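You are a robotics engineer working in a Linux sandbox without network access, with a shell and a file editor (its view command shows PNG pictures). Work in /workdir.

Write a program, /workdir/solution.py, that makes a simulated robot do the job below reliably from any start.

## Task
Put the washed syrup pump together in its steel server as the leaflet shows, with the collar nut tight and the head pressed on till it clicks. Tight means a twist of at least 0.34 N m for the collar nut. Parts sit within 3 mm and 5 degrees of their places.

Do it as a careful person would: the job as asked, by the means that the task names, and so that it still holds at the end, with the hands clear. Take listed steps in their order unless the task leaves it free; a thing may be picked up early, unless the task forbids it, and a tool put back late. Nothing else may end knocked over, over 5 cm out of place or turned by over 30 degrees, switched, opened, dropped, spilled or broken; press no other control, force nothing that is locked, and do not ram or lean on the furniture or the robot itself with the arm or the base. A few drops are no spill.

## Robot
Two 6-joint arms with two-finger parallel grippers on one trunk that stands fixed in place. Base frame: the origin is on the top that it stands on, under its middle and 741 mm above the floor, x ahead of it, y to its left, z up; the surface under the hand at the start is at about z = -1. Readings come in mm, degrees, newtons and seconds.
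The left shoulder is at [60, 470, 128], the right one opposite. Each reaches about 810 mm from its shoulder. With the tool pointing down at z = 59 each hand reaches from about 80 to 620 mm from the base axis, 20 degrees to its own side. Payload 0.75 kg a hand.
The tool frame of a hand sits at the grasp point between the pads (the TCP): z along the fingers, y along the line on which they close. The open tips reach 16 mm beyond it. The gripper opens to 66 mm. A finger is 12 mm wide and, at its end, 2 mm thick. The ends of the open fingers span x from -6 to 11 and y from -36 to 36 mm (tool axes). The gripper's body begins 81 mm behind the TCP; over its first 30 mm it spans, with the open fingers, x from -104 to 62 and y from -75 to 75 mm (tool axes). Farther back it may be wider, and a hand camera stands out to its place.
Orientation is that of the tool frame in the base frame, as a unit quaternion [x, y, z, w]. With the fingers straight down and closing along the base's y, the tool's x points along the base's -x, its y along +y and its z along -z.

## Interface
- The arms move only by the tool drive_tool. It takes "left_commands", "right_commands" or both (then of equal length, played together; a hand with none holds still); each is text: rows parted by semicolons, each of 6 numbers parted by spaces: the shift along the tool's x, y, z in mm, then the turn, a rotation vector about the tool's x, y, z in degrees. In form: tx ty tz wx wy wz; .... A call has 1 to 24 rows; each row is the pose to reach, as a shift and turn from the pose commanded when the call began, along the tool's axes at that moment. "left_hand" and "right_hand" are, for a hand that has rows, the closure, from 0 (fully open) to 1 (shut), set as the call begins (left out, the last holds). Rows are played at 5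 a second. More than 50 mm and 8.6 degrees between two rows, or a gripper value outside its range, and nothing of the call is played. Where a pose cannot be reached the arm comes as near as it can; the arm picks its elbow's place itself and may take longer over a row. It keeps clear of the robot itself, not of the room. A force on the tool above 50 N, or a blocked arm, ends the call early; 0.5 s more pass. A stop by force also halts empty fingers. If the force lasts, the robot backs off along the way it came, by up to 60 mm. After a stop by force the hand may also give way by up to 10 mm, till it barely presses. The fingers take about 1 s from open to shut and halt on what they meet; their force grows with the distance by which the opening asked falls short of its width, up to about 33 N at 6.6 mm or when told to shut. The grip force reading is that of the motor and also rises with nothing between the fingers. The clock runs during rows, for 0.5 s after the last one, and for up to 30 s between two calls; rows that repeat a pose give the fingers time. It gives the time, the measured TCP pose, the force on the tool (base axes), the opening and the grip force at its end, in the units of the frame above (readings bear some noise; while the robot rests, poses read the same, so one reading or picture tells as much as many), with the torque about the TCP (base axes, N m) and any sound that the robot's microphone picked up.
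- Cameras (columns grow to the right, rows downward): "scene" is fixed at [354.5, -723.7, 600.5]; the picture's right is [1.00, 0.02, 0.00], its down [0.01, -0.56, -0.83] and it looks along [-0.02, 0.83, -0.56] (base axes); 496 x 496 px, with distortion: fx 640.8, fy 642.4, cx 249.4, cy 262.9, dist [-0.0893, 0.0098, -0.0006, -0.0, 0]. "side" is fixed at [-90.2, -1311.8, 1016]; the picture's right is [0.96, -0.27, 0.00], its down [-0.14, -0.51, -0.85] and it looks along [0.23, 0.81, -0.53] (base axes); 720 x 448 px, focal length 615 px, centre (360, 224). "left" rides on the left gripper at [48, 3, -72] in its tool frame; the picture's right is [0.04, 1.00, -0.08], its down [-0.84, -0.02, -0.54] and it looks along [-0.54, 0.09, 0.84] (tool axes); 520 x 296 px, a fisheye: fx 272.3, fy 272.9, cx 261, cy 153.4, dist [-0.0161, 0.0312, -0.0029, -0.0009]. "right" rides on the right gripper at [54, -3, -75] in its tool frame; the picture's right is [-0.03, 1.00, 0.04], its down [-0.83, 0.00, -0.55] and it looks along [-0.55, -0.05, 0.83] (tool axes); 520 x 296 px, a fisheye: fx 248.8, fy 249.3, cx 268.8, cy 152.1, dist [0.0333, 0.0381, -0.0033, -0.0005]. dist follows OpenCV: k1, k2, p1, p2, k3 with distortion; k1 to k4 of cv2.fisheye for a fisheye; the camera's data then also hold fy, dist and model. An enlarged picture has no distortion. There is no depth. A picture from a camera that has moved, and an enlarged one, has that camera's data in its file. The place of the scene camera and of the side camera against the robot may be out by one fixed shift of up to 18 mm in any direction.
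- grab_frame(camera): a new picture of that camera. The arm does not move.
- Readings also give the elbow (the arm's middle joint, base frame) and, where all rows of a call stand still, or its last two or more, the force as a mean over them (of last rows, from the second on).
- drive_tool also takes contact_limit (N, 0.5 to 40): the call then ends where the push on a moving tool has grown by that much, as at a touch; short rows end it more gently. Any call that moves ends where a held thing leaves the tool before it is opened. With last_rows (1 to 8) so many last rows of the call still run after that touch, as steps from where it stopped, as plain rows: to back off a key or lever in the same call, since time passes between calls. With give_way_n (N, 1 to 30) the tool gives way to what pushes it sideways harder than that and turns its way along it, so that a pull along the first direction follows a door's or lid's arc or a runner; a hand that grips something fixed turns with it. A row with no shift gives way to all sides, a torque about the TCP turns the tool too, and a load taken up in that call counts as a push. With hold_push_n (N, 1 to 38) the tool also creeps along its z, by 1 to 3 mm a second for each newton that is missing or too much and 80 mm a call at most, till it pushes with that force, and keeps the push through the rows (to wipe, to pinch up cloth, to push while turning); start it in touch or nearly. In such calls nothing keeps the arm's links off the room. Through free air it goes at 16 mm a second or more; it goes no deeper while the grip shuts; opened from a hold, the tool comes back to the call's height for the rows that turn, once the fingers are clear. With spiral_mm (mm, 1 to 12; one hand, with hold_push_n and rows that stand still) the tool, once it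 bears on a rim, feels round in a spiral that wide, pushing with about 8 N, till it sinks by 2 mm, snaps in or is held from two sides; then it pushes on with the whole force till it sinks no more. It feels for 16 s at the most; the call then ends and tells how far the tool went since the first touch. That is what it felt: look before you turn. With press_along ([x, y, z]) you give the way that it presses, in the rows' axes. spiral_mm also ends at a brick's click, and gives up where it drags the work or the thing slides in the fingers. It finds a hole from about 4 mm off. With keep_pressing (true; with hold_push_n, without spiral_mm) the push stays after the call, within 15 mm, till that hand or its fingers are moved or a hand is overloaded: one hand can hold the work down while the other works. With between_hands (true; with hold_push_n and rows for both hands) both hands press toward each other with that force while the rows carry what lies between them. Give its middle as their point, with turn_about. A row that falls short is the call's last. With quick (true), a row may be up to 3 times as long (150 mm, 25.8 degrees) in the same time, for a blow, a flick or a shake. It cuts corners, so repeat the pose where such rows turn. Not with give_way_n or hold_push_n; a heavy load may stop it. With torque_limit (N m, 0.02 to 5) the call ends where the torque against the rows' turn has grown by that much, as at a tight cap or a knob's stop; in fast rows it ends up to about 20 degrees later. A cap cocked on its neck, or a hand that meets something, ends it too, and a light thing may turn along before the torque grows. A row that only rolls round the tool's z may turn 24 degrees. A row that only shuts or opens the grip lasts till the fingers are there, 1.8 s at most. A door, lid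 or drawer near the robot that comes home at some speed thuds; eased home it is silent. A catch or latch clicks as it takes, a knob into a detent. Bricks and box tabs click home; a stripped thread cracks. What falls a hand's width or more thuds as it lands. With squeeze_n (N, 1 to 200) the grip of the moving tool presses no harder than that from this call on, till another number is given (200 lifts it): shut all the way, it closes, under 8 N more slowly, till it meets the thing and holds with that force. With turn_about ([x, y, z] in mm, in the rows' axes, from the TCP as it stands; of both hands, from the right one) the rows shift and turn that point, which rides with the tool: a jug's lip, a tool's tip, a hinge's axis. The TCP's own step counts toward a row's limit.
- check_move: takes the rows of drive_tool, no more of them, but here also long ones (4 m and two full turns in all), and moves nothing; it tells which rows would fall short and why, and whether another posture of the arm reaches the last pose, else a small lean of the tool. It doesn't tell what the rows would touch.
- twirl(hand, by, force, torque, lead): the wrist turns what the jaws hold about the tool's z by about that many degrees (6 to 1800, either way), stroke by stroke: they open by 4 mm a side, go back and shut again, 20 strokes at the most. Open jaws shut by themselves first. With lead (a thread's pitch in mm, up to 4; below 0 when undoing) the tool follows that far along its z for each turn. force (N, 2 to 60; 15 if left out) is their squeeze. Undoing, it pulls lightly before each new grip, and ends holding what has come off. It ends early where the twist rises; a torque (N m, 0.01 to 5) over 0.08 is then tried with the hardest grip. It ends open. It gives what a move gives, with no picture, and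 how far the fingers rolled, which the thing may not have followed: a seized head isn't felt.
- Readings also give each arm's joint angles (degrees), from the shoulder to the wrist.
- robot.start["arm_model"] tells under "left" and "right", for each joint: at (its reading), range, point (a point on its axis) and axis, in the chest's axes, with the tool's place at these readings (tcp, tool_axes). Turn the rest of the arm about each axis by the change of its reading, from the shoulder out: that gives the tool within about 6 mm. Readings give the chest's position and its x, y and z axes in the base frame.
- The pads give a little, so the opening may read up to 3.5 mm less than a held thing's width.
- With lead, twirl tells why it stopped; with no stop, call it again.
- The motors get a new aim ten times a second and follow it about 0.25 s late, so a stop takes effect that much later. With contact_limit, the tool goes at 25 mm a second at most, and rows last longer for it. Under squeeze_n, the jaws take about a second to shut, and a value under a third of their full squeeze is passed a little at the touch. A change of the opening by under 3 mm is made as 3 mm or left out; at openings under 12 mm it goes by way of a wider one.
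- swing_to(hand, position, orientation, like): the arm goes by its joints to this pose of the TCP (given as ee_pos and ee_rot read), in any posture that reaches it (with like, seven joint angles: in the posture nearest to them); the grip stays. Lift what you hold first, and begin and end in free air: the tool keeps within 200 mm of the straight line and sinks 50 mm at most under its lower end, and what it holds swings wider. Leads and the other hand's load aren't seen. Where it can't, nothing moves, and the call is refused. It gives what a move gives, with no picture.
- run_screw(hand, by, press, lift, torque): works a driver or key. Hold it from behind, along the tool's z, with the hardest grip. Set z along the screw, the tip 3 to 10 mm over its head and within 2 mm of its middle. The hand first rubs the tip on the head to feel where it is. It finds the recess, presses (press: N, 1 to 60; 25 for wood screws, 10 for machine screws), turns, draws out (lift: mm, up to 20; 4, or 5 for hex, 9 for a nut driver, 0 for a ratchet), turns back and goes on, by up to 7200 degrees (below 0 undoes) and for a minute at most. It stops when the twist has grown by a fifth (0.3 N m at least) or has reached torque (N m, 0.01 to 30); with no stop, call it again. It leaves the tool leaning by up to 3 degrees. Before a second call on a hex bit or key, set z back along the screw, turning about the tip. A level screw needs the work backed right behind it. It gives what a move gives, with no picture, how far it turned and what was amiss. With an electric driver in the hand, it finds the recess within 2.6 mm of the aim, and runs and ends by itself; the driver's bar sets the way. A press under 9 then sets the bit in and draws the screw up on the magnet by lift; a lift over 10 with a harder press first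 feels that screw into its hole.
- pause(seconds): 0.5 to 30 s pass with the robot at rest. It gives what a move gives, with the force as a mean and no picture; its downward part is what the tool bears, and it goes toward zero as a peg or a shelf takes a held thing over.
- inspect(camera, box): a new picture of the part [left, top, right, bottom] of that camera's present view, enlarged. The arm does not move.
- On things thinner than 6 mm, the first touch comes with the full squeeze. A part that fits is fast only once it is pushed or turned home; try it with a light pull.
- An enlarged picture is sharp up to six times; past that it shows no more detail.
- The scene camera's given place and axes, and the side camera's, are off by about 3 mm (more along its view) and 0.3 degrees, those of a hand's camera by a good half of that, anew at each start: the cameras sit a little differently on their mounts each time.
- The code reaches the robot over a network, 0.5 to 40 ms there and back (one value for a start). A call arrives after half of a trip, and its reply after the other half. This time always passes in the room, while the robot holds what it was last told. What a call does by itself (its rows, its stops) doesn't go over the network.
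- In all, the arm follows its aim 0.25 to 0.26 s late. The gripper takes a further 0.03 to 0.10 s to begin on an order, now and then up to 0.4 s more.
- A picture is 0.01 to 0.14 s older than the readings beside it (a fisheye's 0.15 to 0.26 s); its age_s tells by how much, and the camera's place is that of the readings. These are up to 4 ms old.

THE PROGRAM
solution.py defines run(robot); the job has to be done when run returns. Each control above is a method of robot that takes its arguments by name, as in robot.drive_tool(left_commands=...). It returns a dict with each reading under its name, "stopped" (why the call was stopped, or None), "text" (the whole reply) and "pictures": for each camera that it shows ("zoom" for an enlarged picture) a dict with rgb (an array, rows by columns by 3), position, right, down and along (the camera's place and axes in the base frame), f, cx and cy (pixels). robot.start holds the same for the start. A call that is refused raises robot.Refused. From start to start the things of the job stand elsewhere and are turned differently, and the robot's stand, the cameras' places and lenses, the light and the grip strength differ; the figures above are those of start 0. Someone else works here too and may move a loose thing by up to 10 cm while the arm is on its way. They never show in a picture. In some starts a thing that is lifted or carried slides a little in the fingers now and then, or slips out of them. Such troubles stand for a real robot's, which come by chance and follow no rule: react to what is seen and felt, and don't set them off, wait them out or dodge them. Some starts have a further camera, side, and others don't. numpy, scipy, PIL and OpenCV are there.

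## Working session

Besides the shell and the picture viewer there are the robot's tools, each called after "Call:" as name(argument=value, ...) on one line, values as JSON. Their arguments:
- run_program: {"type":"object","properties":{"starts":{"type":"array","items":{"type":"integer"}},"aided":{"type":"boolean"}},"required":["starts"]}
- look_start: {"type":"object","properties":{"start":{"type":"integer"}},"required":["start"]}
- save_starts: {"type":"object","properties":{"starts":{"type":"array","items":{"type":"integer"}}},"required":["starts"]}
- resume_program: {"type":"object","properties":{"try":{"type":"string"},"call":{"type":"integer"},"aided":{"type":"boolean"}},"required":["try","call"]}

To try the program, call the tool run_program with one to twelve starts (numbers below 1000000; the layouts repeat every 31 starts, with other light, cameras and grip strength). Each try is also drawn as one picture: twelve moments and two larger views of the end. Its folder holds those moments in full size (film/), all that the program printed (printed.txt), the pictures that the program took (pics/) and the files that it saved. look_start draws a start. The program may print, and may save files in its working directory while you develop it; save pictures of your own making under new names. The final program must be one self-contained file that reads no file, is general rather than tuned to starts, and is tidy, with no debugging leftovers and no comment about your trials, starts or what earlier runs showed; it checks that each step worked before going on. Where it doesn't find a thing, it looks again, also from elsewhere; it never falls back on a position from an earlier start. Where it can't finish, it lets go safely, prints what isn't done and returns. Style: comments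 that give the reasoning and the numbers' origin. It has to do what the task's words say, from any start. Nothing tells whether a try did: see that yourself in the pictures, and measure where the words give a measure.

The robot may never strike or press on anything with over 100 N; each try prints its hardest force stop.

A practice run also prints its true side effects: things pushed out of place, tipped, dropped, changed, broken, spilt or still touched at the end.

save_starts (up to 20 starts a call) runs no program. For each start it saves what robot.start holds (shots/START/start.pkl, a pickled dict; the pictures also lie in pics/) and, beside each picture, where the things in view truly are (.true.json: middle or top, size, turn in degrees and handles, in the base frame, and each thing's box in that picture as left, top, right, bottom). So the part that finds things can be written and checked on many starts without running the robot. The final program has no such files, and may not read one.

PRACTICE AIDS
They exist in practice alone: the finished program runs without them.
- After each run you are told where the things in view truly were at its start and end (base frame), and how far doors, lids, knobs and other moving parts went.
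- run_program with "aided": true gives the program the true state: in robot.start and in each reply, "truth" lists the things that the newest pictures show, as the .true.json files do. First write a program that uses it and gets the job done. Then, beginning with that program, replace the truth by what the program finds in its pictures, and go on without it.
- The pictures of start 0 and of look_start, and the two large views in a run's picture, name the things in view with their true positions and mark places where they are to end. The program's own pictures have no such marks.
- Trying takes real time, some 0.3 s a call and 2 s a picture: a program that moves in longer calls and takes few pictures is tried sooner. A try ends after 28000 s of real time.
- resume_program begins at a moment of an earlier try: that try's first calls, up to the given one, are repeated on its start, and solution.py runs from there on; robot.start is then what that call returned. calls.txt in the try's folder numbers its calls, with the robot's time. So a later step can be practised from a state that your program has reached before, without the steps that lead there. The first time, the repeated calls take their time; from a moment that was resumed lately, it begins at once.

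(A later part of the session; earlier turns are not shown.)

```bash
cd /workdir && cat src/p3_filter.py src/p4_arms.py
```

```text
# ---------------------------------------------------------------------------------------------
# The filter: where everything is, and how wrong the arms and cameras read
# ---------------------------------------------------------------------------------------------

PARTS = ("server", "lid", "cylinder", "inlet ball", "spring", "plunger", "nut", "ring",
         "outlet ball", "head")   # in the leaflet's order


def shape_of(name):
    return SHAPES[name.split()[-1]]


class Fit:
    """How well a part's outline lay on a picture: the share of its samples that met an edge."""

    def __init__(self, share=0.0, samples=0, surprise=0.0, state=None, spread=None, shape=Shape):
        self.share, self.samples, self.surprise = share, samples, surprise
        self.state, self.spread = state, spread
        # It takes less to correct a part where it is expected than to tell it from all other things.
        self.fair = bool(samples >= 20 and share >= 0.75 * shape.SURE and surprise < 5)
        self.sure = bool(samples >= 50 and share >= shape.SURE and surprise < 5)

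    def __bool__(self):
        return self.fair


class Scene:
    """An extended Kalman filter over small corrections to all poses."""

    # Standard deviations. Those of the cameras and arms follow the task's description.
    ARM_DOUBT = {"joints": [0.8, 1, 1, 3, 3, 3], "sag": [0.8] * 3, "base": [7] * 3 + [0.4] * 3,
                 "tip": [2.5] * 3, "local": [0.7] * 3 + [0.15] * 3, "mount": [1.3] * 3 + [0.2] * 3}
    LOCAL_RANGE = 150.0   # travel after which the unexplained rest of an arm's error is new
    # Play of the seated parts: shifts, and turns about a point 30 mm up, where the plunger is guided.
    PLAY = {"lid": [0.8, 0.8, 0, 0, 0, 0.5], "cylinder": [0.25, 0.25, 0.1, 0, 0, 0], "nut": [0.3, 0.3, 0.3, 0, 0, 0],
            "plunger": [0.3, 0.3, 0.6, 1.3, 1.3, 0], "ring": [0.5, 0.5, 0, 0, 0, 0]}

    def __init__(self, start):
        doubts = {"scale": [0.025], "table": [6.0], "scene": [9] * 3 + [0.3] * 3, "side": [9] * 3 + [0.3] * 3}
        doubts.update({(hand, key): doubt for hand in HANDS for key, doubt in self.ARM_DOUBT.items()})
        doubts.update({name: [0] * 6 for name in PARTS})
        ends = np.cumsum([len(doubt) for doubt in doubts.values()])
        self.slot = {key: np.arange(end - len(doubt), end) for (key, doubt), end in zip(doubts.items(), ends)}
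        self.state = np.zeros(ends[-1])
        self.state[self.slot["scale"]], self.state[self.slot["table"]] = 0.985, -4.0
        self.spread = np.diag(np.concatenate(list(doubts.values())) ** 2.0)
        self.parent, self.nominal = {}, {}   # a part rests on "table", on a part, or is in a hand
        self.pinned = {}
        self.q = {hand: joints_for(hand, read_pose(start, hand)) for hand in HANDS}
        self.opening = {hand: start[hand + "_opening"] for hand in HANDS}
        self.mount = {hand: inverse(read_pose(start, hand)) @ Picture(hand, start["pictures"][hand]).given
                      for hand in HANDS}
        self.random = np.random.default_rng(0)

    # ----- poses -----

    def value(self, key, state=None):
        return (self.state if state is None else state)[self.slot[key]]

    @property
    def scale(self):
        return self.value("scale")[0]

    @property
    def table(self):
        return self.value("table")[0]

    def tool(self, hand, q=None, state=None):
        """Where the tool truly is when the motors read q."""
        q = self.q[hand] if q is None else q
        joints, sag, base, tip, local = (self.value((hand, key), state)
                                         for key in ("joints", "sag", "base", "tip", "local"))
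        true = q + joints
        levers = np.sin(np.radians([q[1] + UPPER_ARM_SKEW, q[1] + q[2], q[1] + q[2] + q[4]]))
        true[[1, 2, 4]] += sag * levers
        foot = frame(position=SHOULDER[hand])
        return nudged(nudged(foot, base) @ inverse(foot) @ forward(hand, true) @ frame(position=tip), local)

    def joints_at(self, hand, pose):
        """The motor readings at which the tool is truly at the pose."""
        read = pose
        for _ in range(3):
            q = joints_for(hand, read)
            read = forward(hand, q) @ inverse(self.tool(hand, q)) @ pose
        return joints_for(hand, read)

    def eye(self, picture, state=None):
        if picture.camera in HANDS:
            mount = nudged(self.mount[picture.camera], self.value((picture.camera, "mount"), state))
            return self.tool(picture.camera, picture.q, state) @ mount
        return nudged(picture.given, self.value(picture.camera, state))

    def relative(self, name, state=None):
        """A part's pose on its parent."""
        return nudged(self.nominal[name], self.value(name, state))

    def pose(self, name, state=None):
        if name in HANDS:
            return self.tool(name, state=state)
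        pose, parent = self.relative(name, state), self.parent[name]
        if parent == "table":
            return shifted(pose, self.value("table", state) * UP)
        if parent not in HANDS:
            pose[:3, 3] *= self.value("scale", state)
        return self.pose(parent, state) @ pose

    def points(self, name, points):
        return apply(self.pose(name), self.scale * np.asarray(points, float))

    def stack(self, name):
        """A part and all that rests on it."""
        return [name] + [top for rider, parent in self.parent.items() if parent == name for top in self.stack(rider)]

    def held_by(self, hand):
        return next((name for name, parent in self.parent.items() if parent == hand), None)

    # ----- changes -----

    def put(self, name, parent, pose, doubt, pivot=(0, 0, 0)):
        """Place a part anew. Its doubts are shifts and turns about the pivot, in the parent's axes."""
        slot = self.slot[name]
        self.parent[name], self.nominal[name] = parent, pose
        self.state[slot] = self.spread[slot, :] = self.spread[:, slot] = 0
        self.loosen(name, doubt, pivot)

    def loosen(self, name, doubt, pivot=(0, 0, 0)):
        modes = np.eye(6)
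        lever = self.relative(name)[:3, :3] @ -np.asarray(pivot, float)
        modes[:3, 3:] = np.radians(np.cross(np.eye(3), lever).T)
        modes = modes * doubt
        if not shape_of(name).period:   # a round part's turn about its axis cannot be seen
            axis = self.relative(name)[:3, 2]
            modes[3:] -= np.outer(axis, axis @ modes[3:])
        self.spread[np.ix_(self.slot[name], self.slot[name])] += modes @ modes.T

    def pin(self, name, height):
        """From now on a part counts as lying square at this height on its parent, within its play."""
        yaw = heading(self.relative(name)[:, 0])
        self.pinned[name] = frame(rot_z(yaw - wrap(yaw, 90)), height * UP)
        self.shaken()

    def shaken(self, times=1.0):
        """After a touch, the server may have slid and its parts lie anywhere within their play."""
        self.loosen("server", times * np.array([1, 1, 0, 0, 0, 1.5]))
        for name, seat in self.pinned.items():
            self.put(name, self.parent[name], seat, self.PLAY[name], 30 * UP)

    def doubt_arm(self, hand, times):
        slot = self.slot[hand, "local"]
        self.spread[slot, slot] += np.square(times * np.array(self.ARM_DOUBT["local"]))

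    def forget(self, name):
        self.parent.pop(name, None)

    def swap(self, one, other):
        for entries in (self.slot, self.parent, self.nominal):
            entries.update({b: entries.pop(a) for a, b in ((one, other), (other, one)) if a in entries})

    def snapshot(self):
        return self.state.copy(), self.spread.copy(), dict(self.parent), dict(self.nominal)

    def revert(self, snapshot):
        self.state, self.spread, self.parent, self.nominal = (item.copy() for item in snapshot)

    def moved(self, hand, q):
        """Take a new reading. The farther the arm went, the less its local error is known."""
        step = step_between(forward(hand, self.q[hand]), forward(hand, q))
        kept = np.exp(-(norm(step[:3]) + 2 * norm(step[3:]) + 0.3) / self.LOCAL_RANGE)
        slot = self.slot[hand, "local"]
        self.state[slot] *= kept
        self.spread[slot, :] *= kept
        self.spread[:, slot] *= kept
        self.spread[slot, slot] += (1 - kept ** 2) * np.square(self.ARM_DOUBT["local"])
        self.q[hand] = q

    # ----- pictures -----

    def in_camera(self, picture, name, state):
        """Pose in the camera's frame and scale of a part, or of a hand's fingers."""
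        scale = 1.0 if name in HANDS else self.value("scale", state)[0]
        return inverse(self.eye(picture, state)) @ self.pose(name, state), scale

    def sensitivity(self, picture, name):
        """How that pose (6 rows) and scale (1 row) change with the state."""
        owners, link = {"scale", "table", picture.camera}, name
        while link is not None:
            owners.add(link)
            link = self.parent.get(link)
        pose, scale = self.in_camera(picture, name, self.state)
        rows = np.zeros((7, len(self.state)))
        for key, slot in self.slot.items():
            if (key[0] if isinstance(key, tuple) else key) in owners:
                for index in slot:
                    state = self.state.copy()
                    state[index] += 1e-3
                    other, other_scale = self.in_camera(picture, name, state)
                    rows[:, index] = np.r_[step_between(pose, other), other_scale / scale - 1] / 1e-3
        return rows

    def hidden(self, picture, points, but=(), state=None):
        """Whether other parts or the camera's own fingers stand before points in the base frame."""
        eye = self.eye(picture, state)[:3, 3]
        hidden = np.zeros(len(points), bool)
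        for other in self.parent:
            if other not in but:
                back = inverse(self.pose(other, state))
                hidden |= shape_of(other).hides(apply(back, eye) / self.scale,
                                                apply(back, points) / self.scale, Shape.SKIN)
        if picture.camera in HANDS and picture.camera not in but:
            back = inverse(self.tool(picture.camera, picture.q, state))
            hidden |= fingers_hide(apply(back, eye), apply(back, points), self.opening[picture.camera])
        return hidden

    def looks_of(self, name):
        if name.endswith("ball") and self.parent[name] != "table":
            return SHAPES["lifted ball"]
        return SHAPES["neck"] if name == "lid" and name in self.pinned else shape_of(name)

    def samples(self, picture, name, state):
        """The visible edge samples in the camera's frame: origin, points, normals, curve numbers."""
        pose, scale = self.in_camera(picture, name, state)
        if name in HANDS:
            points, tangents, curves = finger_edges(self.opening[name])
        else:
            points, tangents, curves = self.looks_of(name).edges(inverse(pose)[:3, 3] / scale)
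        points = apply(pose, scale * points)
        seen = picture.holds(picture.project(points))
        seen[seen] = ~self.hidden(picture, apply(self.eye(picture, state), points[seen]), (name,), state)
        points = points[seen]
        return pose[:3, 3], points, picture.normals(points, tangents[seen] @ pose[:3, :3].T), curves[seen]

    def coarse_step(self, picture, origin, points, normals, doubt):
        """The best of many poses drawn from the doubt, narrowed down round by round."""
        pick = self.random.permutation(len(points))[:130]
        points, normals = points[pick], normals[pick]
        values, vectors = np.linalg.eigh(doubt)
        root = vectors * np.sqrt(np.maximum(values, 0))
        # Order the modes by how far they move the outline, in pixels.
        _, reach, modes = np.linalg.svd(pixel_rates(picture, origin, points).reshape(-1, 7) @ root,
                                        full_matrices=False)
        reach, root = reach / np.sqrt(len(points)), root @ modes.T
        if reach[0] < 0.8:
            return np.zeros(7)
        tolerance = max(2.0, reach[0] / 6)
        draws = 1.4 * self.random.standard_normal((int(np.clip(150 * reach[0], 600, 5000)), 7))
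        for _ in range(int(np.log(tolerance / 1.5) / np.log(1.5)) + 3):
            steps = draws @ root.T
            turns = Rotation.from_rotvec(steps[:, 3:6], degrees=True).as_matrix() * (1 + steps[:, 6, None, None])
            pixels = picture.project((points - origin) @ turns.transpose(0, 2, 1) + origin + steps[:, None, :3])
            score = (np.exp(-0.5 * (picture.edge_distance(pixels, normals) / tolerance) ** 2).mean(axis=1)
                     - 0.004 * (draws ** 2).sum(axis=1))
            best = draws[np.argsort(-score)[:60]]
            jitter = np.minimum(0.5, 0.8 * tolerance / (reach + 1e-9))
            draws = np.vstack([best, best.repeat(20, axis=0) + jitter * self.random.standard_normal((1200, 7))])
            tolerance = max(1.3, tolerance / 1.5)
        return root @ best[0]

    def fit(self, picture, name):
        """Lay a part's outline on the picture, without changing the filter yet."""
        origin, points, normals, _ = self.samples(picture, name, self.state)
        if len(points) < 20:
            return Fit()
        rows = self.sensitivity(picture, name)
        cross = self.spread @ rows.T
        doubt = rows @ cross
        units = np.array([1, 1, 1, 1, 1, 1, 0.01])
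        weight = np.linalg.inv(doubt + np.diag(1e-6 * units ** 2))
        state = self.state + cross @ weight @ self.coarse_step(picture, origin, points, normals, doubt)
        shape = Shape if name in HANDS else shape_of(name)
        rough = shape.ROUGH * picture.data["f"] / np.median(norm(points, axis=1))
        for reach in max(1.3, 1.3 * rough) * np.array([3.0, 2.3, 1.9, 1.55, 1.55]):
            origin, points, normals, curves = self.samples(picture, name, state)
            if len(points) < 20:
                return Fit()
            offsets, found = picture.nearest_edge(picture.project(points), normals, reach)
            rates = np.einsum("ni,nik->nk", normals, pixel_rates(picture, origin, points))
            # A curve errs as a whole (by its roughness and 0.4 px of blur), so however many
            # samples it has, it counts as six at most.
            weights = found * np.minimum(1, 6 / np.bincount(curves)[curves]) / (0.4 ** 2 + rough ** 2)
            weights = weights / (1 + (2.5 * offsets / reach) ** 2)
            information = rates.T @ (weights[:, None] * rates)
            gain = cross @ np.linalg.inv(np.eye(7) + information @ doubt)
            state = self.state + gain @ (rates.T @ (weights * offsets) + information @ rows @ (state - self.state))
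        step = rows @ (state - self.state)
        spread = self.spread - gain @ information @ cross.T
        return Fit(np.mean(found & (abs(offsets) < reach / 1.55)), len(points), np.sqrt(step @ weight @ step),
                   state, (spread + spread.T) / 2, shape)

    def fit_any_turn(self, picture, name):
        """The best fit from eight turns about the part's axis. The part is left at that turn."""
        spin, fits = np.zeros(len(self.state)), []
        spin[self.slot[name][3:]] = self.relative(name)[:3, 2]
        others = np.eye(len(spin)) - np.outer(spin, spin)
        self.spread = others @ self.spread @ others + 20 ** 2 * np.outer(spin, spin)
        for _ in range(8):
            self.nominal[name] = self.nominal[name] @ frame(rot_z(45))
            fits.append((self.fit(picture, name), self.nominal[name]))
        best, self.nominal[name] = max(fits, key=lambda pair: (bool(pair[0]), pair[0].share))
        return best

    def see(self, picture, name, surprise=5.0):
        """Fit a part and learn from it, if it lies within so many deviations of its expected place."""
        # The spring's coils look alike, so the last picture may have got its turn wrong.
        any_turn = name == "spring" and self.parent[name] not in HANDS
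        fit = (self.fit_any_turn if any_turn else self.fit)(picture, name)
        if fit and fit.surprise < surprise:
            self.state, self.spread = fit.state, fit.spread
        return fit

    def middle_in(self, picture, name):
        """The pixel of a part's middle, and how it changes with the state."""
        pose, scale = self.in_camera(picture, name, self.state)
        middle = apply(pose, [scale * shape_of(name).height / 2 * UP])
        return picture.project(middle)[0], pixel_rates(picture, pose[:3, 3], middle)[0] @ self.sensitivity(picture, name)

    def doubt_in(self, picture, name):
        """By how many pixels a part may lie off its expected place in a picture."""
        rows = self.middle_in(picture, name)[1]
        return np.sqrt(np.trace(rows @ self.spread @ rows.T))

    def sighted(self, picture, name, pixel):
        """What follows if a part's middle shows at this pixel, give or take two."""
        expected, rows = self.middle_in(picture, name)
        cross, miss = self.spread @ rows.T, pixel - expected
        weight = np.linalg.inv(rows @ cross + 2.0 ** 2 * np.eye(2))
        return Fit(surprise=np.sqrt(miss @ weight @ miss), state=self.state + cross @ weight @ miss,
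                   spread=self.spread - cross @ weight @ cross.T)


def pixel_rates(picture, origin, points):
    """Pixel motion of points per mm of shift, degree of turn and unit of growth about the origin."""
    arms = points - origin
    motions = [*np.eye(3), *(np.radians(np.cross(axis, arms)) for axis in np.eye(3)), arms]
    pixels = picture.project(points)
    return np.stack([(picture.project(points + 1e-3 * motion) - pixels) / 1e-3 for motion in motions], -1)


# ---------------------------------------------------------------------------------------------
# Driving the soft arms
# ---------------------------------------------------------------------------------------------

def between(start, end, shift, angle):
    """Even poses on the straight way from start (left out) to end, with steps no larger than these."""
    step = step_between(start, end)
    count = max(1, int(np.ceil(max(norm(step[:3]) / shift, norm(step[3:]) / angle))))
    return [nudged(start, step * k / count) for k in range(1, count + 1)]


class Arm:
    """One arm. Its joints stick, so each is commanded ahead of its goal by what it takes to slide."""

    # From commanded less read angles: half the width of each joint's dead band, and the scatter
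    # of where it comes to rest after sliding on, or back.
    BAND = np.array([0.08, 0.75, 0.3, 0.12, 0.2, 0.18])
    SCATTER_ON = np.array([0.08, 0.12, 0.14, 0.14, 0.15, 0.18])
    SCATTER_BACK = np.array([0.11, 0.28, 0.2, 0.17, 0.2, 0.24])

    def __init__(self, robot, scene, hand):
        self.robot, self.scene, self.hand = robot, scene, hand
        self.bias, self.way = np.zeros((2, 6)), np.zeros(6)
        self.reply, self.heard = robot.start, []
        self.command = forward(hand, self.q + self.lead(self.q, self.way))

    @property
    def q(self):
        return self.scene.q[self.hand]

    @property
    def pose(self):
        return self.scene.tool(self.hand)

    @property
    def opening(self):
        return self.scene.opening[self.hand]

    @property
    def yaw(self):
        return heading(self.pose[:, 1]) - 90

    @property
    def push(self):
        """The downward push of the tool. Friction adds about 3 N to it on the way down."""
        return self.reply[self.hand + "_force"][2]

    @property
    def twist(self):
        """The torque against a clockwise turn, seen from above."""
        return self.reply[self.hand + "_moment"][2]

    def lead(self, q, way):
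        """Command less reading of joints that slide that way. Shoulder and elbow also sag."""
        load = np.sin(np.radians(q[1] + UPPER_ARM_SKEW))
        return (self.bias[0] + np.array([0, -0.75 - load, -0.4, 0, 0, 0])
                + way * (self.bias[1] + self.BAND + np.array([0, 0.4 * load, 0, 0, 0, 0])))

    def note(self, reply):
        self.reply = reply
        self.heard.append(str(reply.get("heard")))
        for hand in HANDS:
            self.scene.opening[hand] = reply[hand + "_opening"]
            self.scene.moved(hand, joints_for(hand, read_pose(reply, hand)))

    def play(self, commands, **options):
        """Drive through these commanded poses. Tells why it was stopped, if it was."""
        commands = [row for pair in itertools.pairwise([self.command, *commands]) for row in between(*pair, 48, 8.2)]
        for first in range(0, len(commands), 24):   # a call takes 24 rows, each up to 50 mm and 8.6 degrees
            back = inverse(self.command)
            rows = [np.r_[(back @ pose)[:3, 3], turn_of(back @ pose)] for pose in commands[first:first + 24]]
            text = "; ".join(" ".join(f"{value:.3f}" for value in row) for row in rows)
            self.note(self.robot.drive_tool(**{self.hand + "_commands": text}, **options))
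            self.command = commands[first + len(rows) - 1]
            if self.reply["stopped"]:
                # The reading then counts as the command, and the robot keeps up the sag's lead itself.
                self.command = forward(self.hand, self.q)
                self.bias[0] -= self.lead(self.q, 0)
                break
        return self.reply["stopped"]

    def paced(self, path):
        """More rows where the shoulder lifts a long lever. If it lagged behind the elbow, the tool would dive."""
        weight = weight_of(self.scene.held_by(self.hand))
        for last, q in itertools.pairwise([self.q, *path]):
            most = max(0.8, 2 * (10.4 - shoulder_load(last, weight)))
            yield from np.linspace(last, q, int(max(0, last[1] - q[1]) / most) + 2)[1:]

    def follow(self, path, free=True, rest=3, **options):
        """Go through these joint readings, one a row. In free air, learn the friction from it.

        Some rows of rest follow, since the arm trails by 0.25 s and a picture is as old again.
        """
        way, lead = self.way, joints_for(self.hand, self.command) - self.q
        commands, last, driven = [], self.q, np.zeros(6, bool)
        for q in self.paced(path):
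            slides = abs(q - last) > 0.02
            way = np.where(slides, np.sign(q - last), way)
            lead = np.where(slides, self.lead(q, way), lead)
            last, driven = np.where(slides, q, last), driven | slides
            commands.append(forward(self.hand, last + lead))
        stopped = self.play(commands + commands[-1:] * rest, **options)
        # In free air, friction makes the readings show up to 15 N and 0.3 N m.
        felt = max(norm(self.reply[self.hand + "_force"]) / 15, norm(self.reply[self.hand + "_moment"]) / 0.35)
        if free and (stopped or felt > 1.5):
            raise Bump(stopped or f"the {self.hand} hand met something")
        if free and felt < 1:
            miss = driven * np.clip(last - self.q, -1.5, 1.5)
            widen = 0.15 * miss * way * (way * self.way < 0)
            self.bias = self.bias + [0.55 * miss - widen * way, widen]
        self.way = way
        return stopped

    def glide(self, goal, step=35, **options):
        """Move the tool straight to a true pose."""
        return self.follow([self.scene.joints_at(self.hand, pose) for pose in between(self.pose, goal, step, 7)],
                           **options)

    def grip(self, opening, force=200):
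        """Open or shut the fingers. They take a second, and up to 0.5 s to begin."""
        closure = float(np.clip(1 - opening / FULL_OPENING, 0, 1))
        self.play([self.command] * 5, squeeze_n=force, **{self.hand + "_hand": closure})

    def press(self, goal, force, until=lambda: False):
        """Feel down to the goal in small steps. Tells whether that force stopped it on the way."""
        whole, firm = step_between(goal, self.pose), 0
        for _ in range(70):
            lack, left = force - self.push, self.pose[2, 3] - goal[2, 3]
            # Friction can fake a light push in one reading, but not one near the robot's 50 N stop.
            firm = 2 if self.push > 39 else firm + 1 if lack < 0 else 0
            if firm == 2 or left < 0.7 or until():
                break
            # The soft arm veers and tips under load, so half of that is taken back each time.
            # It also yields to side forces, or it would wind up against a bore that guides it.
            step = 0.5 * step_between(self.pose, nudged(goal, whole * min(1, left / whole[2])))
            step[:2] += 0.1 * np.array(self.reply[self.hand + "_force"][:2])
            step[2] = -np.clip(min(lack / 2, left), 1, 5 if left > 20 else 3.5)
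            if self.play([nudged(self.command, step)] * 2):
                raise Trouble(self.reply["stopped"])
        return firm == 2

    def relax(self):
        """Stay in place, without pressing."""
        self.play([forward(self.hand, self.q + self.lead(self.q, 0))] * 2)
        self.way = np.zeros(6)

    def best_step(self, goal, point, slack):
        """Joint readings that bring a point of the tool nearest to where it is at the goal.

        Slack holds the errors in shift and turn that weigh the same. A joint that moves adds its
        scatter and one that rests adds none, so only those move that are worth it.
        """
        at = frame(position=point)
        now = self.pose @ at
        error = step_between(now, goal @ at) / slack
        rates = np.array([step_between(now, self.scene.tool(self.hand, self.q + 0.01 * one) @ at)
                          for one in np.eye(6)]).T / 0.01 / np.c_[slack]
        steps = []
        for moving in list(itertools.product((False, True), repeat=6))[1:]:
            step = np.linalg.lstsq(rates * moving, error, rcond=None)[0] * moving
            scatter = moving * np.where(step * self.way < 0, self.SCATTER_BACK, self.SCATTER_ON)
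            steps.append((norm(rates @ step - error) ** 2 + 0.5 * norm(rates * scatter) ** 2, step))
        return self.q + min(steps, key=lambda pair: pair[0])[1]

    def miss(self, goal, point):
        at = frame(position=point)
        return step_between(goal @ at, self.pose @ at)

    def settle(self, goal, point, slack, tries=8):
        """Inch to the goal until the point is within the slack. Tells whether it got there."""
        for _ in range(tries):
            if norm(self.miss(goal, point) / slack) < 1:
                return True
            self.follow([self.best_step(goal, point, slack)])
        return norm(self.miss(goal, point) / slack) < 1
```

```bash
cd /workdir && cat src/p5_plan.py
```

```text
# ---------------------------------------------------------------------------------------------
# Planning: what is in the way, how to take a part, and how to get there
# ---------------------------------------------------------------------------------------------

def block_points(low, high, spacing=14):
    """Points on the faces of a box."""
    axes = [np.linspace(a, b, int((b - a) / spacing) + 2) for a, b in zip(low, high)]
    grid = np.array(list(itertools.product(*axes)))
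    return grid[np.any((grid == low) | (grid == high), axis=1)]


BODY_POINTS = np.vstack([block_points(*block) for block in GRIPPER_BLOCKS])


def finger_points(opening):
    points = []
    for side in (1, -1):
        for low, high in itertools.pairwise(finger_corners(opening, side)):
            cuts = np.linspace(low, high, int((low[0, 2] - high[0, 2]) / 7) + 2)
            points += [*cuts, *(cuts + np.roll(cuts, 1, axis=1)) / 2]
    return np.vstack(points)


class Unsurveyed:
    """Until the table has been seen, low things may stand anywhere and leaflets along its far side."""

    @staticmethod
    def distance(points):
        x, _, z = points.T
        return np.minimum(z - 110, np.maximum(440 - x, z - 285))


class Post:
    """An upright cylinder in the way."""

    def __init__(self, x, y, radius, top):
        self.middle, self.radius, self.top = np.array([x, y]), radius, top

    def distance(self, points):
        return np.maximum(norm(points[:, :2] - self.middle, axis=1) - self.radius, points[:, 2] - self.top)


class Grasp:
    """How a part is taken: across this width, with its axis at this height lying this far
    beyond the TCP, best at this lean of the tool, and with this squeeze."""

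    def __init__(self, width, height, depth, lean, force):
        self.width, self.height, self.depth, self.lean, self.force = width, height, depth, lean, force


GRASPS = {
    "server": Grasp(13.6, 84.0, 6.0, 10, 200),   # by a wall
    "lid": Grasp(43.4, 21.0, 9.0, 10, 200), "cylinder": Grasp(43.0, 95.5, 10.0, 15, 25),
    "ball": Grasp(12.7, 6.35, 12.0, 0, 15), "spring": Grasp(24.0, 35.0, 8.0, 15, 12),
    "plunger": Grasp(17.8, 91.0, 6.0, 15, 200), "nut": Grasp(54.6, 13.0, 9.0, 0, 200),
    "ring": Grasp(29.2, 7.0, 11.5, 5, 15), "head": Grasp(45.0, 21.5, 10.0, 10, 200),
}


class Seat:
    """Where a part goes. Its own height `lip` passes the top of the part `mouth`, lined up to
    within `slack`. It is let go with its foot at the height `release` on its parent, or where it
    meets the force, and comes to rest at the height `rest`."""

    def __init__(self, mouth, lip, parent, release, rest, force=10, slack=0.5):
        self.mouth, self.lip, self.parent = mouth, lip, parent
        self.release, self.rest, self.force, self.slack = release, rest, force, slack


SEATS = {
    "lid": Seat("server", 0, "server", 86.0, 90.7),
    "cylinder": Seat("lid", 0, "lid", -58.5, -62.2),
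    "inlet ball": Seat("cylinder", 0, "cylinder", 101.0, 5.7, slack=1.5),
    "spring": Seat("cylinder", 0, "cylinder", 76.0, 12.0, slack=0.9),
    "plunger": Seat("cylinder", 0, "cylinder", 51.0, 54.4),
    "nut": Seat("plunger", 18, "lid", 27.0, 25.5),
    "ring": Seat("plunger", 0, "nut", 27.0, 22.4),
    "outlet ball": Seat("plunger", 0, "plunger", 104.0, 87.6, slack=0.9),
    "head": Seat("plunger", 0, "plunger", 83.0, 88.0, force=12),
}
STICKING = ("plunger", "head")
SQUARED = ("lid", "head")   # these have to lie square to the server


def grasp_of(name):
    return GRASPS[name.split()[-1]]


class Planner:
    """Checks poses against the reach of the arms and against all that stands on the table."""

    LEANS = (0, 5, 10, 15, 20, 26, 32, 38)
    BACK_OFF = 45.0   # along the fingers: there the camera has the part in full view, and near

    def __init__(self, scene):
        self.scene = scene
        # The camera mast at the origin and the feet of the arms.
        self.fixtures = [Post(0, 0, 50, 1000), *(Post(*SHOULDER[hand][:2], 75, 100) for hand in HANDS)]
        self.clutter = Unsurveyed
        self.failed = []   # grips that went wrong: (place, hand, yaw)

    def distance(self, points, but=()):
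        """From each point to the nearest thing, the table and things in the hands aside."""
        gap = np.full(len(points), 60.0)
        low, high = points.min(axis=0) - 60, points.max(axis=0) + 60
        for name, parent in self.scene.parent.items():
            if name not in but and parent not in HANDS:
                pose, shape = self.scene.pose(name), shape_of(name)
                if np.all(pose[:3, 3] > low - 105) and np.all(pose[:3, 3] < high + 105):
                    gap = np.minimum(gap, shape.distance(apply(inverse(pose), points) / self.scene.scale))
        for thing in (*self.fixtures, self.clutter):
            gap = np.minimum(gap, thing.distance(points))
        return gap

    def room(self, hand, pose, opening, touching=(), load=None, doubt=6):
        """The least gap around gripper, forearm and load; the named parts do not count.

        What is far from the fingertips is known less well and counts as nearer by the doubt.
        """
        elbow, wrist, _ = arm_points(hand, joints_for(hand, pose))
        near = finger_points(opening) if load is None else np.vstack([finger_points(opening), load])
        body = apply(pose, BODY_POINTS)
        return min(self.distance(apply(pose, near), touching).min(),
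                   self.distance(body, touching).min() - doubt, body[:, 2].min() - self.scene.table - 6,
                   self.distance(np.linspace(wrist, elbow, 8)).min() - 32 - doubt)

    def strain(self, hand, poses, holding=None):
        """How awkward the poses are for the arm: 0 is easy, and beyond its range infinite."""
        q = np.array([self.scene.joints_at(hand, pose) for pose in poses])
        spare = np.minimum(q - JOINT_LOW, JOINT_HIGH - q).min()
        load = max(shoulder_load(joints, weight_of(holding)) for joints in q)
        if spare < 0 or load > 10.8:
            return np.inf
        return max(0, 1 - spare / 15) ** 2 + (abs(q[:, 3]).max() / 70) ** 2 + max(0, load - 9.3) ** 2

    def tool_at(self, name, place, yaw, lean):
        """The tool's pose when it holds the part upright with its foot at the place."""
        grasp, axes = grasp_of(name), pointing_down(yaw, lean)
        pose = frame(axes, place + grasp.height * self.scene.scale * UP - axes @ (PAD_X, 0, grasp.depth))
        corner = apply(pose, finger_corners(0, 1)[0])[:, 2].min() - self.scene.table   # it stays off the table
        return shifted(pose, max(0, 1.5 - corner) * UP)

    def foot_of(self, name, at=(0, 0, 0)):
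        """Where this point of a part's foot would be if it hung upright from where it is to be held."""
        up = grasp_of(name).height * UP
        return self.scene.points(name, at + up) - self.scene.scale * up

    def hold_on(self, name, yaw, lean):
        """The lean and twist that a part is held with after it was taken at this yaw and lean."""
        return lean_and_twist(pointing_down(yaw, lean).T @ self.scene.pose(name)[:3, :3])

    def opening_for(self, name):
        return min(FULL_OPENING, grasp_of(name).width + 18)

    def pick_cost(self, hand, name, place, yaw, lean, doubt=6):
        pose = self.tool_at(name, place, yaw, lean)
        back = shifted(pose, -self.BACK_OFF * pose[:3, 2])
        poses = [pose, nudged(pose, step_between(pose, back) / 2), back, shifted(pose, 40 * UP)]
        if not in_range(self.scene.joints_at(hand, pose)):
            return np.inf
        room = np.inf
        for pose in poses:
            room = min(room, self.room(hand, pose, self.opening_for(name), (name,), doubt=doubt))
            if room < 2:
                return np.inf
        return self.strain(hand, poses, name) + 6 / (room - 1)

    def entry_place(self, name, above=0.0):
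        """Where a part's foot is when it is about to enter."""
        seat = SEATS[name]
        return self.scene.points(seat.mouth, shape_of(seat.mouth).height * UP) + (above - seat.lip) * UP

    def release_place(self, name):
        return self.scene.points(SEATS[name].parent, SEATS[name].release * UP)

    def head_place(self):
        """Where the head's foot is in the finished pump, with the plunger upright."""
        rise = sum(SEATS[name].rest for name in ("cylinder", "plunger", "head"))
        return self.scene.pose("lid")[:3, 3] + self.scene.scale * rise * UP

    def place_cost(self, hand, name, yaw, lean):
        places = self.entry_place(name, 14 + SEATS[name].lip), self.release_place(name)
        poses = [self.tool_at(name, place, yaw, lean) for place in places]
        cost = self.strain(hand, poses, name) if -15 < lean < 46 else np.inf   # or a push would tip it in the grip
        if cost < np.inf:
            room = min(self.room(hand, pose, self.opening_for(name), PARTS) for pose in poses)
            cost += np.inf if room < 5 else 6 / (room - 1)
        return cost

    def yaws(self, hand, place, step=15):
        return heading(place - SHOULDER[hand]) + np.arange(-120, 121, step)

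    def approaches(self, hand, name, step, leans):
        """The yaws and leans that suit a part's shape, each with a cost for leaning otherwise than is best."""
        pose = self.scene.pose(name)
        if tilt_of(pose) > 60:   # toppled: the more the tool leans now, the less it has to when standing it up
            for flip, lean in itertools.product((0, 180), range(-10, 41, 5)):
                yield heading(pose[:, 2]) + flip, lean if flip else -lean, ((90 - lean) / 50) ** 2
            return
        for yaw, lean in itertools.product(self.yaws(hand, pose[:3, 3], step), leans):
            if name != "head" or abs(wrap(heading(pose[:, 0]) - yaw, 180)) < 32:   # the spout between the fingers
                yield yaw, lean, ((lean - grasp_of(name).lean) / 22) ** 2

    def grips(self, name, tight=True):
        """All ways to take a part where it is: (cost, hand, yaw, lean), the best first.

        In a tight corner the search gets finer and gives up the gripper's safety margin.
        """
        foot, ways = self.foot_of(name), []
        failed = [way for place, *way in self.failed if norm(place - foot) < 12]
        for step, leans, doubt in ((15, self.LEANS, 6), (4, range(-10, 45, 2), -2)):
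            for hand in HANDS:
                for yaw, lean, cost in self.approaches(hand, name, step, leans):
                    cost += (self.pick_cost(hand, name, foot, yaw, lean, doubt)
                             + (wrap(yaw - heading(foot - SHOULDER[hand])) / 150) ** 2
                             + sum(2 for who, was in failed if who == hand and abs(yaw - was) < 20))
                    if cost < np.inf:
                        ways.append((cost, hand, yaw, lean))
            if ways or not tight:
                break
        return sorted(ways)

    def grip_cost(self, name):
        """How hard it is to take a part with all margins kept; 10 if that cannot be done."""
        ways = self.grips(name, tight=False) if name in self.scene.parent else []
        return min([10] + [way[0] for way in ways])

    def blocker(self, name):
        """Another loose part without which this one could be taken, or None."""
        before = self.scene.snapshot()
        for other in PARTS[1:]:
            if other != name and self.scene.parent.get(other) == "table":
                self.scene.forget(other)
                freed = self.grip_cost(name) < 10
                self.scene.revert(before)
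                if freed:
                    return other
        return None

    def rehearse(self, names, shift):
        """How hard each of these parts will be to take at its turn, with the server shifted so."""
        scene, before, costs = self.scene, self.scene.snapshot(), {}
        scene.nominal["server"] = shifted(scene.nominal["server"], shift)
        for name, seat in SEATS.items():
            if name in names:
                costs[name] = self.grip_cost(name)
            scene.put(name, seat.parent, frame(position=seat.rest * UP), [0] * 6)
        scene.revert(before)
        return costs

    def wall_grip(self, shift):
        """The best way to drag the empty server: cost, hand, yaw, lean and the middle of the wall to hold.

        The leading wall is best, since the server then trails straight behind it.
        """
        pose, ways = self.scene.pose("server"), []
        for hand, side, flip, lean in itertools.product(HANDS, range(0, 360, 90), (90, -90), self.LEANS):
            middle, yaw = rot_z(side) @ (53.8, 0, 0), heading(pose[:, 0]) + side + flip
            place = self.scene.points("server", middle)
            cost = sum(self.pick_cost(hand, "server", place + way, yaw, lean) for way in (0, shift))
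            ways.append((cost + (lean / 25) ** 2 - 0.5 * unit(place - pose[:3, 3]) @ unit(shift), hand, yaw, lean, middle))
        return min(ways, key=lambda way: way[0])

    def server_shift(self):
        """How to shift the empty server if it shuts a part in, or None."""
        scene, place = self.scene, self.scene.pose("server")[:3, 3]
        near = [name for name in scene.parent if norm(scene.pose(name)[:3, 3] - place) < 260]
        now = self.rehearse(near, 0)
        shut_in = [name for name in now if now[name] == 10 and self.rehearse([name], 1000 * UP)[name] < 10]
        if not shut_in:
            return None
        skin = np.vstack([scene.points("server", SHAPES["server"].skin) + z * UP for z in (5, 20)])
        least, shifts = min(12, self.distance(skin, ["server"]).min() - 1), [(sum(now.values()), None)]
        for shift in np.vstack([circle(radius, 0, 12) for radius in (30, 60, 90)]):
            if all(self.distance(skin + share * shift, ["server"]).min() > least for share in np.linspace(0.1, 1, 10)):
                # From 520 mm on, the nearer hand has to lean to reach the pump.
                far = max(0, min(norm((place + shift - SHOULDER[hand])[:2]) for hand in HANDS) - 520)
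                cost = self.wall_grip(shift)[0] / 4 + (far / 50) ** 2 + norm(shift) / 150
                if cost < 10 and min(self.rehearse(shut_in, shift).values()) < 10:
                    shifts.append((cost + sum(self.rehearse(near, shift).values()), shift))
        return min(shifts, key=lambda pair: pair[0])[1]

    def place_yaw(self, hand, name, lean, twist):
        """The best yaw of the tool at the seat, with its cost. Twist is the part's yaw less the tool's."""
        server = self.scene.pose("server")
        outward = heading(server[:3, 3] - SHOULDER[hand])
        if name in SQUARED:
            yaws = outward + wrap(heading(server[:, 0]) - twist - outward + np.arange(0, 360, 90))
        else:
            yaws = self.yaws(hand, server[:3, 3])
        return min((self.place_cost(hand, name, yaw, lean) + ((yaw - outward) / 100) ** 2, yaw) for yaw in yaws)

    def direct(self, name):
        """The best way for one hand to take a part and seat it, or None."""
        best, known = (np.inf, None), {}
        for cost, hand, yaw, lean in self.grips(name):
            if cost > best[0]:
                break
            hold = tuple(np.rint(self.hold_on(name, yaw, lean)) * (1, name in SQUARED))
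            if (hand, hold) not in known:
                known[hand, hold] = self.place_yaw(hand, name, *hold)[0]
            best = min(best, (cost + known[hand, hold], (hand, yaw, lean)), key=lambda pair: pair[0])
        return best[1]

    def free_spots(self, name):
        """Places on the table with room for a part, those handiest for both arms first. With each
        come the points round it where something stands."""
        grid, shape = table_grid((40, -520), (660, 520), 4, self.scene.table), shape_of(name)
        gaps = np.min([self.distance(grid.reshape(-1, 3) + height * UP, (name,)) for height in (5, 20)], axis=0)
        free = gaps.reshape(grid.shape[:2]) > 3
        room = 4 * cv2.distanceTransform(np.uint8(free), cv2.DIST_L2, 5)
        spots, spare = grid[::4, ::4].reshape(-1, 3), room[::4, ::4].ravel() - shape.girth
        farthest = np.max([norm((spots - SHOULDER[hand])[:, :2], axis=1) for hand in HANDS], axis=0)
        cost = np.maximum(farthest, 520) / 40 + 40 / np.maximum(spare, 1) + np.maximum(200 - spots[:, 0], 0) / 60
        usable = (spare > 7) & (spots[:, 0] > 125)
        for spot in spots[usable][np.argsort(cost[usable])]:
            yield spot, grid[~free][norm(grid[~free] - spot, axis=1) < shape.radius + 20] - spot

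    def spot_for(self, hand, name, lean, twist):
        """A free spot where this grip can put a part, to be seated from there; with the tool's yaw."""
        def cost(spot, around, yaw):
            gap = shape_of(name).distance(around @ rot_z(yaw + twist) + 10 * UP).min(initial=20)
            if gap < 7:
                return np.inf
            askew = yaw - heading(spot - SHOULDER[hand])
            return self.pick_cost(hand, name, spot, yaw, lean) + 10 / gap + (askew / 150) ** 2

        before = self.scene.snapshot()
        try:
            for spot, around in itertools.islice(self.free_spots(name), 70):
                least, yaw = min((cost(spot, around, yaw), yaw) for yaw in self.yaws(hand, spot))
                self.scene.put(name, "table", frame(rot_z(yaw + twist), (*spot[:2], 0)), [0] * 6)
                if least < np.inf and self.direct(name):
                    return spot, yaw
        finally:
            self.scene.revert(before)
        return None

    def relay(self, name):
        """The best way to take a part that has to go by a free spot, or None."""
        tried = set()
        for _, hand, yaw, lean in self.grips(name):
            hold = self.hold_on(name, yaw, lean)
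            if (hand, round(hold[0])) not in tried:
                tried.add((hand, round(hold[0])))
                if self.spot_for(hand, name, *hold):
                    return hand, yaw, lean
        return None

    def viewpoint(self, hand, point, overhead):
        """A pose from which the hand's camera sees a point, aslant or from straight above; or None."""
        poses = []
        distances, leans = ((120, 150), (-12, -20)) if overhead else ((170, 200), (0, 12))
        for distance, lean, swing in itertools.product(distances, leans, range(-165, 166, 15)):
            axes = pointing_down(heading(point - SHOULDER[hand]) + swing, lean)
            eye = frame(axes) @ self.scene.mount[hand]
            pose = frame(axes, point + distance * (UP if overhead else -eye[:3, 2]) - eye[:3, 3])
            cost = self.strain(hand, [pose]) + abs(swing) / 150 + distance / 100
            if cost < np.inf and self.room(hand, pose, FULL_OPENING) > 12:
                poses.append((cost, pose))
        return min(poses, key=lambda pair: pair[0], default=(0, None))[1]

    def stroke(self, hand):
        """The least lean that lets the hand swing well round the nut, and the yaws from and to."""
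        place, strokes = self.scene.pose("nut")[:3, 3], []
        for lean in self.LEANS:
            def free(yaw):
                pose = self.tool_at("nut", place, yaw, lean)
                return self.strain(hand, [pose]) < 1.5 and self.room(hand, pose, FULL_OPENING, PARTS) > 8

            for is_free, yaws in itertools.groupby(self.yaws(hand, place), free):
                yaws = list(yaws)
                half = min(90, (yaws[-1] - yaws[0]) / 2)
                if is_free and half >= 15:
                    strokes.append((lean + 600 / half, lean, np.mean(yaws) + half, np.mean(yaws) - half))
        if not strokes:
            raise Trouble("no room to turn the nut")
        return min(strokes)[1:]

    def load_points(self, hand):
        name = self.scene.held_by(hand)
        return None if name is None else apply(self.scene.relative(name), self.scene.scale * shape_of(name).skin)

    def within_reach(self, hand, pose):
        """The pose, drawn in or pushed out as far as the arm's reach demands, and tilted as its wrist does."""
        outward = unit((pose[:3, 3] - SHOULDER[hand]) * (1, 1, 0))
        postures = (self.scene.joints_at(hand, shifted(pose, shift * outward))
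                    for shift in sorted(range(-240, 241, 10), key=abs))
        q = next((q for q in postures if in_range(q[:3])), self.scene.joints_at(hand, pose))
        return self.scene.tool(hand, np.clip(q, JOINT_LOW, JOINT_HIGH))

    def carry_cost(self, hand, pose):
        room = self.room(hand, pose, self.scene.opening[hand], load=self.load_points(hand))
        return min(self.strain(hand, [pose], self.scene.held_by(hand)), 10) + 30 / max(room, 1)

    def route(self, hand, goal):
        """Poses up, round the shoulder and down to the goal, no higher than needed."""
        start, load = self.scene.tool(hand), self.load_points(hand)
        opening = self.scene.opening[hand]
        wanted = min(22, *(self.room(hand, pose, opening, load=load) - 2 for pose in (start, goal)))
        best = (-np.inf, None)
        for height in np.arange(min(start[2, 3], goal[2, 3]), 430, 25):
            tops = [self.within_reach(hand, shifted(pose, max(0, height - pose[2, 3]) * UP)) for pose in (start, goal)]
            across = [self.within_reach(hand, pose) for pose in arc(hand, *tops)]
            legs = [between(start, tops[0], 30, 7), across, between(tops[1], goal, 30, 7)]
            gaps = [min(self.room(hand, pose, opening, load=load) for pose in leg) for leg in legs]
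            # The arm trails its rows and cuts corners, so the way across needs more room.
            lowest = min(apply(pose, finger_points(opening) if load is None else load)[:, 2].min() for pose in across)
            spare = min(gaps[0] - wanted, gaps[2] - wanted, gaps[1] - 22, lowest - self.scene.table - 35)
            best = max(best, (spare, legs), key=lambda pair: pair[0])
            if spare >= 0:
                break
        if best[0] < -14:
            raise NoWay(f"no clear way for the {hand} hand")
        return best[1]


def arc(hand, start, end):
    """Poses between two others as the joints turn evenly, at most about 38 mm and 7 degrees apart."""
    def poses(count):
        return [forward(hand, q) for q in np.linspace(joints_for(hand, start), joints_for(hand, end), count + 1)]

    steps = np.array([step_between(*pair) for pair in itertools.pairwise(poses(6))])
    return poses(int(6 * max(norm(steps[:, :3], axis=1).max() / 38, norm(steps[:, 3:], axis=1).max() / 7)) + 1)[1:]
```

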